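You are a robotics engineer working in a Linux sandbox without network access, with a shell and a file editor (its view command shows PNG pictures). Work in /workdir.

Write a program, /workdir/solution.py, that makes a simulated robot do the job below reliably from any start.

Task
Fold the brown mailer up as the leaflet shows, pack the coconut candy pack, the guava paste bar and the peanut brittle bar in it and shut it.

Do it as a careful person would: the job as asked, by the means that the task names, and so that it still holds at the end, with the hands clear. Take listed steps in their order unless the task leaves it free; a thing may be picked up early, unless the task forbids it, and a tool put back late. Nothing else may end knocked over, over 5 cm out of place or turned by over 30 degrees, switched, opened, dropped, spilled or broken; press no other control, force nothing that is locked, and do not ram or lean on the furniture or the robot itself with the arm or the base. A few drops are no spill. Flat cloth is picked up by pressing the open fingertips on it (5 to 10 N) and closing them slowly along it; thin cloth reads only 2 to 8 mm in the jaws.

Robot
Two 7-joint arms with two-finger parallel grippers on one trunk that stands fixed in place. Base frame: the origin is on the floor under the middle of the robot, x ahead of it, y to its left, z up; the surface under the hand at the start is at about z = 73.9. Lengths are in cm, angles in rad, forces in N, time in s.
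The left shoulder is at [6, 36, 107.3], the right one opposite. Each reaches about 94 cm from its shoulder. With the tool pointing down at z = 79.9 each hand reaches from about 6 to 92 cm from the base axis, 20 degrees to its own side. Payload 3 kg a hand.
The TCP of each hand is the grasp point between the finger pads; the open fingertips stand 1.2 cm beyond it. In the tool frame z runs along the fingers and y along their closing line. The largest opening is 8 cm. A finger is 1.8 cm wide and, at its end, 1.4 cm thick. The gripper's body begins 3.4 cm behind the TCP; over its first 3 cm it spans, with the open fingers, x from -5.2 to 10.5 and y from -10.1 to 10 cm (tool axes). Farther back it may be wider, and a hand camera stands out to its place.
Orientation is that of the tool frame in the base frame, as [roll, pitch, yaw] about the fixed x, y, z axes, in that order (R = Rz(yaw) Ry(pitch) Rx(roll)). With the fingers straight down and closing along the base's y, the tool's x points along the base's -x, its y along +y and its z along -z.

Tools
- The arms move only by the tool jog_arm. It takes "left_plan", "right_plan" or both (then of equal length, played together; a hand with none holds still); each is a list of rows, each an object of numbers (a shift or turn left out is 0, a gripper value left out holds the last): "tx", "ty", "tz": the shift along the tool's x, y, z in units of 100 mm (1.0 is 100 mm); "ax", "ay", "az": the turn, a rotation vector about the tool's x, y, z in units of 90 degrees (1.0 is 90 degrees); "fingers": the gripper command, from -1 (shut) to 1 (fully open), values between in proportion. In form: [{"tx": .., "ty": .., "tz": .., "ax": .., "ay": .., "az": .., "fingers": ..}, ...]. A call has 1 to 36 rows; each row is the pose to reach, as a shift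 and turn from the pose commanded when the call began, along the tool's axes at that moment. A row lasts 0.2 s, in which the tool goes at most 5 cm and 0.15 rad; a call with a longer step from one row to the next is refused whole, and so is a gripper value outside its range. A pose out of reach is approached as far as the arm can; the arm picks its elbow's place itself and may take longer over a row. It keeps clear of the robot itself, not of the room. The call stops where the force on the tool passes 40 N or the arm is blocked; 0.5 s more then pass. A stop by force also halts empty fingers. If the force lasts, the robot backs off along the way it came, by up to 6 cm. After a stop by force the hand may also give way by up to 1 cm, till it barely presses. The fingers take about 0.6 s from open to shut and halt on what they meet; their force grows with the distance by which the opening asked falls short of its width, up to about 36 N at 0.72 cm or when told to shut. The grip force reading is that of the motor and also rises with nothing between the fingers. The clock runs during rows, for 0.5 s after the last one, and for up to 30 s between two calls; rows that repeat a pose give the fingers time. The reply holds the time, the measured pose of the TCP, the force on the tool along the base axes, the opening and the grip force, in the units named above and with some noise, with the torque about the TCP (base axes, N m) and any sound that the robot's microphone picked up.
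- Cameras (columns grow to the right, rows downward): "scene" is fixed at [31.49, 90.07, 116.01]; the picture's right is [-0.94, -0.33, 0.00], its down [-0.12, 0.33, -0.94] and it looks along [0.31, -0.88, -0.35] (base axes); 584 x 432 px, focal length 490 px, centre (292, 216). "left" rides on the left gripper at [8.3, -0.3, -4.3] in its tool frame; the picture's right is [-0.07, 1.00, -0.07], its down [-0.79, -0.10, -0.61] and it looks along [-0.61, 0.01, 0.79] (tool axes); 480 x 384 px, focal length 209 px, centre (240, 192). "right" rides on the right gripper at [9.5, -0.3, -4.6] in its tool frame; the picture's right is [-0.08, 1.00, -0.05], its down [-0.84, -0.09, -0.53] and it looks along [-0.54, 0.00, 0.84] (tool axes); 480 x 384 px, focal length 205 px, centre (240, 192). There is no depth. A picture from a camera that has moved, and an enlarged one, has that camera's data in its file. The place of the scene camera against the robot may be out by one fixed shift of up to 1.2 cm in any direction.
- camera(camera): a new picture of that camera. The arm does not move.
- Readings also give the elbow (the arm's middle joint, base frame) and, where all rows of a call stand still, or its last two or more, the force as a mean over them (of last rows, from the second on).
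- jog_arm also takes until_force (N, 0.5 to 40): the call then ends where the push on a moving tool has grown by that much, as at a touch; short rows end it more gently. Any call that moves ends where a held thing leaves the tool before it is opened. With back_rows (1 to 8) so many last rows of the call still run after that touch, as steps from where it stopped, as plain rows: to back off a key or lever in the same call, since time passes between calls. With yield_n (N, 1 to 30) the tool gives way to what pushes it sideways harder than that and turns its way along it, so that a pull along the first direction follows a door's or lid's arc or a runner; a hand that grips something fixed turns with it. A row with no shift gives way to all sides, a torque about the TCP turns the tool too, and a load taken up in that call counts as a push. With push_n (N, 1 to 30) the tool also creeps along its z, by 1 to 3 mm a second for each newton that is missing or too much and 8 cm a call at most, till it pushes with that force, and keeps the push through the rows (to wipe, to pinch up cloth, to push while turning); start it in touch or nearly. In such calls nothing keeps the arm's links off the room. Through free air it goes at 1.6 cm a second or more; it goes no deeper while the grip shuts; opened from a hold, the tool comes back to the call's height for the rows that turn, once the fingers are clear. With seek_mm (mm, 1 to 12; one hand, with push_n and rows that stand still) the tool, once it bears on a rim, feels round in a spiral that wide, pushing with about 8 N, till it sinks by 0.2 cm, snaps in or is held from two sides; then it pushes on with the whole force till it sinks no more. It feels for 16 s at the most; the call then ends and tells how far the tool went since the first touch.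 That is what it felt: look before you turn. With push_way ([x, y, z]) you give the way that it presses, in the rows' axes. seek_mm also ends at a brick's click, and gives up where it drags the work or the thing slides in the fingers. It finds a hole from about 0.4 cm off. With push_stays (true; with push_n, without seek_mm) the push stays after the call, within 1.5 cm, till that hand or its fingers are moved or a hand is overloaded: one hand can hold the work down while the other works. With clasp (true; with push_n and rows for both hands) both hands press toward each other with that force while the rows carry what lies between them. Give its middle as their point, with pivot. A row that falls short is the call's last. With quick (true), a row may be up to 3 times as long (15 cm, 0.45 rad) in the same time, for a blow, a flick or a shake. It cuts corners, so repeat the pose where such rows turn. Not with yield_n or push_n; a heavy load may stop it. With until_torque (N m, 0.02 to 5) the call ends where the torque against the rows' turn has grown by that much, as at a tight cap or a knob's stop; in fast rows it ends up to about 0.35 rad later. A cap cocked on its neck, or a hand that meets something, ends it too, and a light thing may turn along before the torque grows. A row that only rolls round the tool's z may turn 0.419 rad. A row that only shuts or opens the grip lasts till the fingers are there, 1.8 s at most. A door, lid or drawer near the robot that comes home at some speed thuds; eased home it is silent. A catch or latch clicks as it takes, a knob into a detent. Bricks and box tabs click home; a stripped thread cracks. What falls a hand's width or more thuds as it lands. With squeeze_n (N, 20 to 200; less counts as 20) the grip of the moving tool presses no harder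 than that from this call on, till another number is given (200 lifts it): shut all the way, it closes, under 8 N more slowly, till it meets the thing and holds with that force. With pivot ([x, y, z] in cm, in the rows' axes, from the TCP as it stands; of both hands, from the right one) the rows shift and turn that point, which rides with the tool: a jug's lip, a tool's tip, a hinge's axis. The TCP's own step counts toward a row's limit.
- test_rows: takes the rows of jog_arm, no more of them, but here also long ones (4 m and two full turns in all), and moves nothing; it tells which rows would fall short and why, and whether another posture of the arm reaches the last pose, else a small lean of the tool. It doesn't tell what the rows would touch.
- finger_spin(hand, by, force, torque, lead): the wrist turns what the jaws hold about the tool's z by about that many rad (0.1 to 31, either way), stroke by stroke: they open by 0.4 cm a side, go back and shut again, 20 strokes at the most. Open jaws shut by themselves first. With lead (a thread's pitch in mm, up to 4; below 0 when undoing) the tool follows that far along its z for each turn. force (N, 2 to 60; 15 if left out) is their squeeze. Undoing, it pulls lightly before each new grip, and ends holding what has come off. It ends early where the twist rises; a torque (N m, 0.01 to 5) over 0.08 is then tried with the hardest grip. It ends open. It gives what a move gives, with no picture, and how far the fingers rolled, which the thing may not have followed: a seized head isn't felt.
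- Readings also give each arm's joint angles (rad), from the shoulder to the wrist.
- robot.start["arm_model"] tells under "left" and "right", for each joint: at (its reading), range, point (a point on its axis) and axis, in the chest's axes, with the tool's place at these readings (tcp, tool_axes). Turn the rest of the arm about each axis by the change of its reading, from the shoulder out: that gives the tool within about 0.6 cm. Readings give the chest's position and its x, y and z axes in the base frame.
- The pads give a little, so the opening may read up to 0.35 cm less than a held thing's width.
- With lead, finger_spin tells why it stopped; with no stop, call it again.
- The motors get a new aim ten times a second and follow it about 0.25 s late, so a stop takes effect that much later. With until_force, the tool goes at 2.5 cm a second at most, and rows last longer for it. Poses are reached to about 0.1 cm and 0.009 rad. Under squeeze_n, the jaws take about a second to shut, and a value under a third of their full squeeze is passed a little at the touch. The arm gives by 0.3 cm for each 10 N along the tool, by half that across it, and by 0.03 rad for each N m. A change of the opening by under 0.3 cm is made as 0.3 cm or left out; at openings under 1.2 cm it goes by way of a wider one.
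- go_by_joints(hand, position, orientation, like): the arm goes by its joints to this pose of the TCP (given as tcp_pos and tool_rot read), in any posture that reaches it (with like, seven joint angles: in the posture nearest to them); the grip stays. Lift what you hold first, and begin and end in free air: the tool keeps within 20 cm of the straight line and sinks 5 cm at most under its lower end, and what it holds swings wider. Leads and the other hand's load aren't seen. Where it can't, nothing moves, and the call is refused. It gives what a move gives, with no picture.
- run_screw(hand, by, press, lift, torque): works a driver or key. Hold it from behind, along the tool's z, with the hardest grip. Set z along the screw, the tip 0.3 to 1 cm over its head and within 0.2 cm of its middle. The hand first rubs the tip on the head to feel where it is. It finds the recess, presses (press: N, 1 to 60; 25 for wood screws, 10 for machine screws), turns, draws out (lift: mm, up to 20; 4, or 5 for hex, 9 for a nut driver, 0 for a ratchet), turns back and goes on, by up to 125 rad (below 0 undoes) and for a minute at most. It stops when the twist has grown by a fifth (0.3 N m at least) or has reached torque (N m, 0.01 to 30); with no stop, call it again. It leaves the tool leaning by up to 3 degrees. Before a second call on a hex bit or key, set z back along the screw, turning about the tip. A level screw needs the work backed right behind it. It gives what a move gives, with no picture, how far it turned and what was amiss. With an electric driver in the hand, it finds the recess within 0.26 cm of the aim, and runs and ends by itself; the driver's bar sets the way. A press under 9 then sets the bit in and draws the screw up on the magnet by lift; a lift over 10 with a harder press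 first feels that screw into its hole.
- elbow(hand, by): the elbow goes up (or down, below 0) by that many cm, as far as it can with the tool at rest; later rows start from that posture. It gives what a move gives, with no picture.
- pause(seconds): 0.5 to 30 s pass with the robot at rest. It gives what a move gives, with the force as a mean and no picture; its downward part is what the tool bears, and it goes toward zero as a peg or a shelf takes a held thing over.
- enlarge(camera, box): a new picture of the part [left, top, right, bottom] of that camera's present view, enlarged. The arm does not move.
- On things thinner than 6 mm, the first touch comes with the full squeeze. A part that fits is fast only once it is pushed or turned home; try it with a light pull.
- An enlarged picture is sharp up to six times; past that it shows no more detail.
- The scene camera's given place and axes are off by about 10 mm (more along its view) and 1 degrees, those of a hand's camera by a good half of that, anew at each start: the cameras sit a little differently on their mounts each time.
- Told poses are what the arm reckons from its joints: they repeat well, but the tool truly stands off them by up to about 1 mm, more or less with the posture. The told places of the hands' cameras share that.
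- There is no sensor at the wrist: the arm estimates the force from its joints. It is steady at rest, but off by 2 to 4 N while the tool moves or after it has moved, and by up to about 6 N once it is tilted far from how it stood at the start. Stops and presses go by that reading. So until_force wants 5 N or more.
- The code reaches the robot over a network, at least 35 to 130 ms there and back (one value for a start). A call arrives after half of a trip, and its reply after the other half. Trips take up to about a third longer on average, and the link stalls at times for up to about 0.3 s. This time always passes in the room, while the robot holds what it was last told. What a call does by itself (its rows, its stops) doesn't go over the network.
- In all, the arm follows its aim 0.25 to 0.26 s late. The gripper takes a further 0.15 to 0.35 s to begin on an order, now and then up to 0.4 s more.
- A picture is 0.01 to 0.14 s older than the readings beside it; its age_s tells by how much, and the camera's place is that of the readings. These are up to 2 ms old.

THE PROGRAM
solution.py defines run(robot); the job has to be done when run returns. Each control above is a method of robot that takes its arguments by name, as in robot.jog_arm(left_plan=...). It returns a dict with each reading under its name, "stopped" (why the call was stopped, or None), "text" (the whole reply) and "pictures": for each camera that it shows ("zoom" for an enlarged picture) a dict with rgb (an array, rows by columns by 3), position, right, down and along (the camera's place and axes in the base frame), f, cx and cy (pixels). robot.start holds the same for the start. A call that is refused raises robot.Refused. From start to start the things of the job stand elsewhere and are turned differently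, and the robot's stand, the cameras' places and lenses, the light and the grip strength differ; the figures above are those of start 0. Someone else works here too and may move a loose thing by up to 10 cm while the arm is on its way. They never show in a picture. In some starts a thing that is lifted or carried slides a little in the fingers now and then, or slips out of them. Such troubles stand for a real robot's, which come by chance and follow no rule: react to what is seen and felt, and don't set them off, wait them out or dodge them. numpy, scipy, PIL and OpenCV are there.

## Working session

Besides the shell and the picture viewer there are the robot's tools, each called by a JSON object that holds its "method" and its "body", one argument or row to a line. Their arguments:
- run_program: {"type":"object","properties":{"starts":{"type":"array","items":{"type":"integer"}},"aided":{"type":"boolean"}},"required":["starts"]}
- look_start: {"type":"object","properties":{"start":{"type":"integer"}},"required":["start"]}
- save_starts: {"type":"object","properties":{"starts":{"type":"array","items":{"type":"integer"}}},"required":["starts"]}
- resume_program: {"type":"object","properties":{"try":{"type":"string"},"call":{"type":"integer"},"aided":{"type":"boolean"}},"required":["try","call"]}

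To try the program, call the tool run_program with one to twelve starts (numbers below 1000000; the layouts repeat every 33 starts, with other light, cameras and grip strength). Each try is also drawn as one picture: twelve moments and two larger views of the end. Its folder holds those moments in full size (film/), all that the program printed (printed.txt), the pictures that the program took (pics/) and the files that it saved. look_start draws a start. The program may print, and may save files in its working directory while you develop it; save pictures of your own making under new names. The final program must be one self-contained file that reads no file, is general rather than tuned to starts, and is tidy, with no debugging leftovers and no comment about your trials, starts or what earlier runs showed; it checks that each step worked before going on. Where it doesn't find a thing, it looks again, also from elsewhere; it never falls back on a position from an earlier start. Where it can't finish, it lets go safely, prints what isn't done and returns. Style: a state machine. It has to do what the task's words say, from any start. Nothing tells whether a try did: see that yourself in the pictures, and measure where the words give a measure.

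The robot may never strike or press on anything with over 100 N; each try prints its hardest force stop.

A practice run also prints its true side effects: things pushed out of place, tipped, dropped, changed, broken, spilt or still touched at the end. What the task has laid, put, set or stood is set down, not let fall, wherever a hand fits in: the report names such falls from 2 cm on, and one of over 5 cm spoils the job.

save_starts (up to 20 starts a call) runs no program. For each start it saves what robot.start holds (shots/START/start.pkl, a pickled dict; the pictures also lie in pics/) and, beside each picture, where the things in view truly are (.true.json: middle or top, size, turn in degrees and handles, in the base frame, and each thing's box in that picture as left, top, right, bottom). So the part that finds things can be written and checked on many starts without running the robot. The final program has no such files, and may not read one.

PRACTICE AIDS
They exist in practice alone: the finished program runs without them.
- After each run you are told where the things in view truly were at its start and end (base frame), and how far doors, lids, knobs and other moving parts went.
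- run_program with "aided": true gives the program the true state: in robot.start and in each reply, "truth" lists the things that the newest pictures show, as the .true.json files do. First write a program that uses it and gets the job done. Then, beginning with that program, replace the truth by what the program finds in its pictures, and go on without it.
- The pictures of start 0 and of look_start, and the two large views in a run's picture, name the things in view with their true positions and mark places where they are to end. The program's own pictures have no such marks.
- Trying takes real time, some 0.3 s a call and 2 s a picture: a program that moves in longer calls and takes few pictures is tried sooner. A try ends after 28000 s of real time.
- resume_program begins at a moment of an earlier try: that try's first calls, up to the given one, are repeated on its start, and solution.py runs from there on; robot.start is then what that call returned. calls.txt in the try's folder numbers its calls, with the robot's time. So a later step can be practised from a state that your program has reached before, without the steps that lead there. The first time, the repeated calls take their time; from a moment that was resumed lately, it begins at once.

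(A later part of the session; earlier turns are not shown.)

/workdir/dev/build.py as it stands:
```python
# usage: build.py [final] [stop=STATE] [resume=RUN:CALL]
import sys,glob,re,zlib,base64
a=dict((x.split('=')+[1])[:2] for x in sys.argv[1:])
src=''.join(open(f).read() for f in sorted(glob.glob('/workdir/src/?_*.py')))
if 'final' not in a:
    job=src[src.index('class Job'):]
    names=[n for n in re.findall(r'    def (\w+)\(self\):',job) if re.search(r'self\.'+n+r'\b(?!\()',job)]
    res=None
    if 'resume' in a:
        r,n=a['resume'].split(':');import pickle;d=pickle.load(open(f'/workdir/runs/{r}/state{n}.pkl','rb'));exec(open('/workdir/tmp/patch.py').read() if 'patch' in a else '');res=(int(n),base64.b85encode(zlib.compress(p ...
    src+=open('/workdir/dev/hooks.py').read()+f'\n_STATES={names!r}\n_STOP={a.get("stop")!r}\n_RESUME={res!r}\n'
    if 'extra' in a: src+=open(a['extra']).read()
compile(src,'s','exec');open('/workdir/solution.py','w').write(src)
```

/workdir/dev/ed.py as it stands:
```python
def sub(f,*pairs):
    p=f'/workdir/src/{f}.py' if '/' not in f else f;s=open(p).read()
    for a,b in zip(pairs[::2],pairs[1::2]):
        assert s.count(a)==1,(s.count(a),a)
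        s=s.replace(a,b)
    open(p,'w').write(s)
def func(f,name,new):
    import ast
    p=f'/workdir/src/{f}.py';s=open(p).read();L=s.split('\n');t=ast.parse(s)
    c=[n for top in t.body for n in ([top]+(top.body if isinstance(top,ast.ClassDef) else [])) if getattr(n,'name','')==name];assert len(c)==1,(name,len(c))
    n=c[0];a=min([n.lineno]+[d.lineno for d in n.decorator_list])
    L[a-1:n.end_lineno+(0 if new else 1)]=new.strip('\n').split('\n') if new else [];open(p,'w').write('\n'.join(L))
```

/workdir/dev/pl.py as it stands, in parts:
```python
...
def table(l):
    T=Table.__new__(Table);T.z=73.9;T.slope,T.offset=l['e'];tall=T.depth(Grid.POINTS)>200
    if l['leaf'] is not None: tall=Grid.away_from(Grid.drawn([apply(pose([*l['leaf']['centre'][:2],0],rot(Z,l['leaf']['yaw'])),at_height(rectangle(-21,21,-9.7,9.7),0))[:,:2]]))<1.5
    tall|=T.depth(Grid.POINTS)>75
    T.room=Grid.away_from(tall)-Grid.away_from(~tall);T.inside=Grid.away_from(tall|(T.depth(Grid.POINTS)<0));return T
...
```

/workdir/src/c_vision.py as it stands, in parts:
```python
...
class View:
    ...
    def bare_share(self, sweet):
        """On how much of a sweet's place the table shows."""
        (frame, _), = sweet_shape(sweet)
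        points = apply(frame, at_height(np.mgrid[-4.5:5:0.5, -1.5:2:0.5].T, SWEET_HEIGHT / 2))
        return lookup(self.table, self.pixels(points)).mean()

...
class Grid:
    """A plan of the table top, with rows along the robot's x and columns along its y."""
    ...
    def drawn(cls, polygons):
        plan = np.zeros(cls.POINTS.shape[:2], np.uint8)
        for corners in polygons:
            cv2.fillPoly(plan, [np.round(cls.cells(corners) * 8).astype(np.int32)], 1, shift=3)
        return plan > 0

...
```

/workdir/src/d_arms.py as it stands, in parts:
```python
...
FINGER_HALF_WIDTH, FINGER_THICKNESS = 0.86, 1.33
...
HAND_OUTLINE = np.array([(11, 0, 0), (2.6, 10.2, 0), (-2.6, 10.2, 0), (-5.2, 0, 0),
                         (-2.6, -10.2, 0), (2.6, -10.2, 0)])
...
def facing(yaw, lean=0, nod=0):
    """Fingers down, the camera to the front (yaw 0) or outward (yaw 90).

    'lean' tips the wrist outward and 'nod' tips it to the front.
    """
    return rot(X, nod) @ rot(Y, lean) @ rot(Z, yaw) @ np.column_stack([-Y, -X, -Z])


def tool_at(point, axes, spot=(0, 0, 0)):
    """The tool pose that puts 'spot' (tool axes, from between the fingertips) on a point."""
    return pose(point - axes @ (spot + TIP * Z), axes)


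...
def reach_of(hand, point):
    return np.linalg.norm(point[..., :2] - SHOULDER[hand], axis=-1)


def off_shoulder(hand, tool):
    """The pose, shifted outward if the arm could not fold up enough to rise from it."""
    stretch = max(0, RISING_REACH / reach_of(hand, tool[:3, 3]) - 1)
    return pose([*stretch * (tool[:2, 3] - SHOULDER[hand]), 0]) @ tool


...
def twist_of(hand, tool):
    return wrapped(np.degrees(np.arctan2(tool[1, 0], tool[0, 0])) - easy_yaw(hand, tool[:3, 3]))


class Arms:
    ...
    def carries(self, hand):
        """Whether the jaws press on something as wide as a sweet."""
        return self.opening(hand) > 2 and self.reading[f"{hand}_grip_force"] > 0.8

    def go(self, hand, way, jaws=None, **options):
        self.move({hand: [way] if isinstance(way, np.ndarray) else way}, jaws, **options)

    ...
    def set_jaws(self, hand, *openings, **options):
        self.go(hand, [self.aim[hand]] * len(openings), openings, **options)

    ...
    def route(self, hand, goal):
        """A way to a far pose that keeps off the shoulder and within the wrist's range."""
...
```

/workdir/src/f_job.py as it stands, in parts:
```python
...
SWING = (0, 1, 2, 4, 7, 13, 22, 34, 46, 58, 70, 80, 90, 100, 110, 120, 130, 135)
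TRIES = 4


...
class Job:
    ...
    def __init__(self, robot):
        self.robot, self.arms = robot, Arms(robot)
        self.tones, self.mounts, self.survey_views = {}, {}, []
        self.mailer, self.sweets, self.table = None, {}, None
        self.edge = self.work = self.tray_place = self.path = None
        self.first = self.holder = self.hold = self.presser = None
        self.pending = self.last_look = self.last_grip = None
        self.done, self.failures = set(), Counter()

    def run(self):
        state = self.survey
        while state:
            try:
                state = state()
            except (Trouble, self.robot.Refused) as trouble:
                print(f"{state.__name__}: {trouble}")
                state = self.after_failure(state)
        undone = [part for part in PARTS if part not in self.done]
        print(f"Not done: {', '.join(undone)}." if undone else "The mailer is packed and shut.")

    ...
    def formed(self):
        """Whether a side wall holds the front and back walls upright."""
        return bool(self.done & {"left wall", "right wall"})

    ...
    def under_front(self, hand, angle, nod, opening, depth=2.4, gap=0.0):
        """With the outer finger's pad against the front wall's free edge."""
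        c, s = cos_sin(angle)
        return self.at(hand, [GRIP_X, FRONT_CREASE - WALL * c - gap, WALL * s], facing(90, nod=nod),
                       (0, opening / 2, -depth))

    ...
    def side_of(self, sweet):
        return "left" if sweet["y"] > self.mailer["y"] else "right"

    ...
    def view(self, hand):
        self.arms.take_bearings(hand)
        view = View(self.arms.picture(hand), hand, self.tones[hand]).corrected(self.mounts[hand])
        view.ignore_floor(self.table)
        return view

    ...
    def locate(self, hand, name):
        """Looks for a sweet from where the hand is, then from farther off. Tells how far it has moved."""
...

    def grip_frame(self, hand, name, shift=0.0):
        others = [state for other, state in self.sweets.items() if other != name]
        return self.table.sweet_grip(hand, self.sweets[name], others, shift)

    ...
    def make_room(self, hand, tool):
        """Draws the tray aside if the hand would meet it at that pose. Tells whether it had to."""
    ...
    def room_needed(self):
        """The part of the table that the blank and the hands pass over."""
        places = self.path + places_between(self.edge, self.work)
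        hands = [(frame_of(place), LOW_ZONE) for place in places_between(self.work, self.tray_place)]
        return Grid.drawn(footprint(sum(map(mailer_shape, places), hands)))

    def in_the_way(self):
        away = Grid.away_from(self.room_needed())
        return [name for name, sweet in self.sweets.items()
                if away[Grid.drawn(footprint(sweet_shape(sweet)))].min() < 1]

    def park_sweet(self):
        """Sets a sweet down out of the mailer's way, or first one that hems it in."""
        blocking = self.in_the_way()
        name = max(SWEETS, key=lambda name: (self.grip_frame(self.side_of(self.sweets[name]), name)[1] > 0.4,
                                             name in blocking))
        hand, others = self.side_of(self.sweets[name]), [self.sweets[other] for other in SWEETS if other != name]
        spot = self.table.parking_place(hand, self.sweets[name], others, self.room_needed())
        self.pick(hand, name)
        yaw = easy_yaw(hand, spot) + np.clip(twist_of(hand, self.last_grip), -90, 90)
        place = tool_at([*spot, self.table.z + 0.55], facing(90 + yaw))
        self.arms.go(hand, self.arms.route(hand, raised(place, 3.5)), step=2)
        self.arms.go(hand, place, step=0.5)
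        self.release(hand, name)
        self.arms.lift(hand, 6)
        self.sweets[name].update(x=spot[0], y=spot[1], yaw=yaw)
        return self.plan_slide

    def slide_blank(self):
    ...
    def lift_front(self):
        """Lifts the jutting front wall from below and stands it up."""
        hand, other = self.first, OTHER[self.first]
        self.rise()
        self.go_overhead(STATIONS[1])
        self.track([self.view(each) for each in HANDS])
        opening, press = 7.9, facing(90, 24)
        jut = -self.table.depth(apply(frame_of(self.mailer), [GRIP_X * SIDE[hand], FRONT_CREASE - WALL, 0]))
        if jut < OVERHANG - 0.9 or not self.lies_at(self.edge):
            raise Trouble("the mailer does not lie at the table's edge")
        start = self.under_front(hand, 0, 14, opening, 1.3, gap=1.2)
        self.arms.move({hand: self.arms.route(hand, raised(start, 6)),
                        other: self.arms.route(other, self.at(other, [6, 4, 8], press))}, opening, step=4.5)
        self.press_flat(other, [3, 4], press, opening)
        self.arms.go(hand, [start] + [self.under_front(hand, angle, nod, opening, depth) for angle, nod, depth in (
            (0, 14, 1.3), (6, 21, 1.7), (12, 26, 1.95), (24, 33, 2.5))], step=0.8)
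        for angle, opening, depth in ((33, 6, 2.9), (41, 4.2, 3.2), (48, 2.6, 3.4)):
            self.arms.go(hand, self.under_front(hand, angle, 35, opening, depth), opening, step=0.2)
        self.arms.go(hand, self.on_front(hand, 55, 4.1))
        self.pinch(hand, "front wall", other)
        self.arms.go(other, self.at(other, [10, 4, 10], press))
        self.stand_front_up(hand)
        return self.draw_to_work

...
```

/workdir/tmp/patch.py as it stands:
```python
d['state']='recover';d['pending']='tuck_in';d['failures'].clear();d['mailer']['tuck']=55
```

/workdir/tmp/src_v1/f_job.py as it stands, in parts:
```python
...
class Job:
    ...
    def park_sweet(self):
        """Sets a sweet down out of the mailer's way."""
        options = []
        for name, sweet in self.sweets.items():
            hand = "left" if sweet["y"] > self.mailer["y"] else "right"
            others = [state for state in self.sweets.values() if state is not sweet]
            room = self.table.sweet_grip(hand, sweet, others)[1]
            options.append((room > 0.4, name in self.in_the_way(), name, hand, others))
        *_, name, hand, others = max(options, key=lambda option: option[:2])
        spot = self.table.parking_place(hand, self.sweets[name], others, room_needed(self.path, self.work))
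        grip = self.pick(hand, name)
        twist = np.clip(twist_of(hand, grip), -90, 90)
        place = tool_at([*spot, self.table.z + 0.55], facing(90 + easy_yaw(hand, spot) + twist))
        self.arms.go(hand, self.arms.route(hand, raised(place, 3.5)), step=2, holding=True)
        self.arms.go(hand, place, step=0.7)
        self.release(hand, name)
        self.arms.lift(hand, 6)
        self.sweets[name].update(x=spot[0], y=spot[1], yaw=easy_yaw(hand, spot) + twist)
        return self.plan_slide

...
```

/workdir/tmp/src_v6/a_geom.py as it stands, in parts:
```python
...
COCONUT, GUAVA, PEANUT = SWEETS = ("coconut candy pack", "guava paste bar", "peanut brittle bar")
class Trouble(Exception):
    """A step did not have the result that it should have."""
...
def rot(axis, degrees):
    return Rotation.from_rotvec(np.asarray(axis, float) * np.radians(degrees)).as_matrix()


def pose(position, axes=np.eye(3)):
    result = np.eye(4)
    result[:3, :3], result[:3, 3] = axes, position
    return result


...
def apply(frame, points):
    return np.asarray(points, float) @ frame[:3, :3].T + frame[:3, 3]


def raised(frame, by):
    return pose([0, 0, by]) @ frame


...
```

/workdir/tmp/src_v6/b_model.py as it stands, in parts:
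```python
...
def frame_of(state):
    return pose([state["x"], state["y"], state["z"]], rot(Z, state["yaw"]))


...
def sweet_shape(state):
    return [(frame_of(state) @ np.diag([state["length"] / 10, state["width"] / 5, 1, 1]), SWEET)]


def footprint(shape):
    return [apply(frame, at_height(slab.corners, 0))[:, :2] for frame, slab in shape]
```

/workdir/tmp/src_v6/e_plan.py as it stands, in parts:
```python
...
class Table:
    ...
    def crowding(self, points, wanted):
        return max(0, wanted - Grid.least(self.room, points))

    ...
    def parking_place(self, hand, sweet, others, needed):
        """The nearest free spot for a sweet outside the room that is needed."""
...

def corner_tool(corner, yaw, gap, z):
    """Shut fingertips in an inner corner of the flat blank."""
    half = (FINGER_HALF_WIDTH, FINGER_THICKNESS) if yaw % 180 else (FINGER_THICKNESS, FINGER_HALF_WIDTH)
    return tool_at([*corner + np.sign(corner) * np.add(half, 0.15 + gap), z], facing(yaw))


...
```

```bash
cd /workdir && cp -r src tmp/src_v7 && cat > tmp/e1.py <<'EOF'
import sys;sys.path.insert(0,'/workdir/dev')
from ed import *
func('e_plan','sweet_grip','''
    def sweet_grip(self, hand, sweet, shift):
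        """The frame in which to take a sweet, 'shift' from its middle, with x toward the camera."""
        def cost(frame):
            tool = frame @ tool_at([0, 0, 0], facing(90))
            twist = abs(twist_of(hand, tool))
            return twist / 90 + 50 * (twist > 150) + self.crowding(apply(tool, HAND_OUTLINE), 3)

        return min((frame_of(sweet) @ pose([0, 0, 0], rot(Z, flip)) @ pose(shift * X) for flip in (0, 180)), key=cost)
''')
sub('e_plan','''def corner_tool(''','''def finger_play(frame, width, others):
    """For each side of a sweet, how far off a finger comes down so as to miss the other sweets too."""
    outlines = [np.float32(corners) for other in others for corners in footprint(sweet_shape(other))]
    rooms = [min((-cv2.pointPolygonTest(outline, tuple(apply(frame, [x, y, 0])[:2]), True)
                  for outline in outlines for x in (-1, 0, 1)), default=np.inf) for y in (-width / 2, width / 2)]
    return np.clip(np.subtract(rooms, FINGER_THICKNESS + 0.2) / 2, 0.2, 1.2)


def corner_tool(''')
func('f_job','grip_frame','')
func('f_job','pick','''
    def others(self, name):
        return [state for other, state in self.sweets.items() if other != name]

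    def pick(self, hand, name, shift=0.0, lean=0):
        """Takes a sweet by its long sides and lifts it clear of the others."""
        def above(z):
            return self.table.sweet_grip(hand, self.sweets[name], shift) @ tool_at([0, 0, z], facing(90))

        for _ in range(TRIES):
            self.arms.go(hand, self.arms.route(hand, off_shoulder(hand, above(24))), 8, step=4.5)
            if self.locate(hand, name) > 4 or self.formed() and self.make_room(hand, above(0)):
                continue
            self.arms.go(hand, off_shoulder(hand, above(11)))
            if self.locate(hand, name) > 1.2:
                continue
            frame, width = self.table.sweet_grip(hand, self.sweets[name], shift), self.sweets[name]["width"]
            play = np.minimum(finger_play(frame, width, self.others(name)), (8 - width) / 2)
            axes = facing(90, lean if reach_of(hand, frame[:3, 3]) > 26 else 0)
            grip = frame @ tool_at([0, (play[1] - play[0]) / 2, 0.5], axes)
            beside = off_shoulder(hand, raised(grip, 2.5))
            self.arms.go(hand, [beside, raised(grip, 2.5)], width + play.sum(), step=1.5)
            if self.view(hand).bare_share(self.sweets[name]) < 0.2:
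                break
            self.arms.go(hand, [beside, raised(beside, 8)])
        else:
            raise Trouble(f"the {name} does not keep its place")
        self.arms.go(hand, grip, step=0.5, until_force=12)
        if name == COCONUT:
            self.arms.set_jaws(hand, *np.linspace(width, width - 2.1, 4))
        else:
            self.arms.set_jaws(hand, 0, squeeze_n=20)
        if not self.arms.carries(hand):
            raise Trouble(f"the {name} is not between the fingers")
        self.arms.held[hand], self.last_grip = name, grip
        self.arms.go(hand, [raised(grip, 2.5), off_shoulder(hand, raised(grip, 3.5))], step=1)
''')
sub('f_job','''        return [name for name, sweet in self.sweets.items()
                if away[Grid.drawn(footprint(sweet_shape(sweet)))].min() < 1]''','''        return [name for name, sweet in self.sweets.items()
                if away[Grid.drawn(footprint(sweet_shape(sweet)))].min() < 1 and self.parked[name] < 2]''',
'''        """Sets a sweet down out of the mailer's way, or first one that hems it in."""
        blocking = self.in_the_way()
        name = max(SWEETS, key=lambda name: (self.grip_frame(self.side_of(self.sweets[name]), name)[1] > 0.4,
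                                             name in blocking))
        hand, others = self.side_of(self.sweets[name]), [self.sweets[other] for other in SWEETS if other != name]
        spot = self.table.parking_place(hand, self.sweets[name], others, self.room_needed())
''','''        """Sets a sweet down out of the mailer's way."""
        name = self.in_the_way()[0]
        hand = self.side_of(self.sweets[name])
        spot = self.table.parking_place(hand, self.sweets[name], self.others(name), self.room_needed())
''',
'''        self.sweets[name].update(x=spot[0], y=spot[1], yaw=yaw)
''','''        self.sweets[name].update(x=spot[0], y=spot[1], yaw=yaw)
        self.parked[name] += 1
''',
'''        self.done, self.failures = set(), Counter()
''','''        self.done, self.failures, self.parked = set(), Counter(), Counter()
''',
'''        state = self.survey
        while state:
            try:
''','''        state, steps = self.survey, itertools.count()
        while state:
            if next(steps) == MOST_STEPS:
                state = self.give_up
            try:
''',
'TRIES = 4\n','TRIES, MOST_STEPS = 4, 100\n',
'''        start = self.under_front(hand, 0, 14, opening, 1.3, gap=1.2)''','''        start = self.under_front(hand, 0, 25, opening, 2.4, gap=1.9)''',
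'''            (0, 14, 1.3), (6, 21, 1.7), (12, 26, 1.95), (24, 33, 2.5))], step=0.8)
        for angle, opening, depth in ((33, 6, 2.9), (41, 4.2, 3.2), (48, 2.6, 3.4)):''','''            (0, 25, 2.4), (7, 30, 2.4), (14, 34, 2.4), (24, 35, 2.5))], step=0.8)
        for angle, opening, depth in ((33, 6, 2.6), (41, 4.2, 2.9), (48, 2.6, 3.3)):''')
sub('/workdir/dev/hooks.py','''            s.n+=1
''','''            s.n+=1
            if s.n>1000: raise RuntimeError('too many calls')
''')
EOF
python3 tmp/e1.py && python3 dev/build.py stop=fold_back
```

```text
(no output)
```

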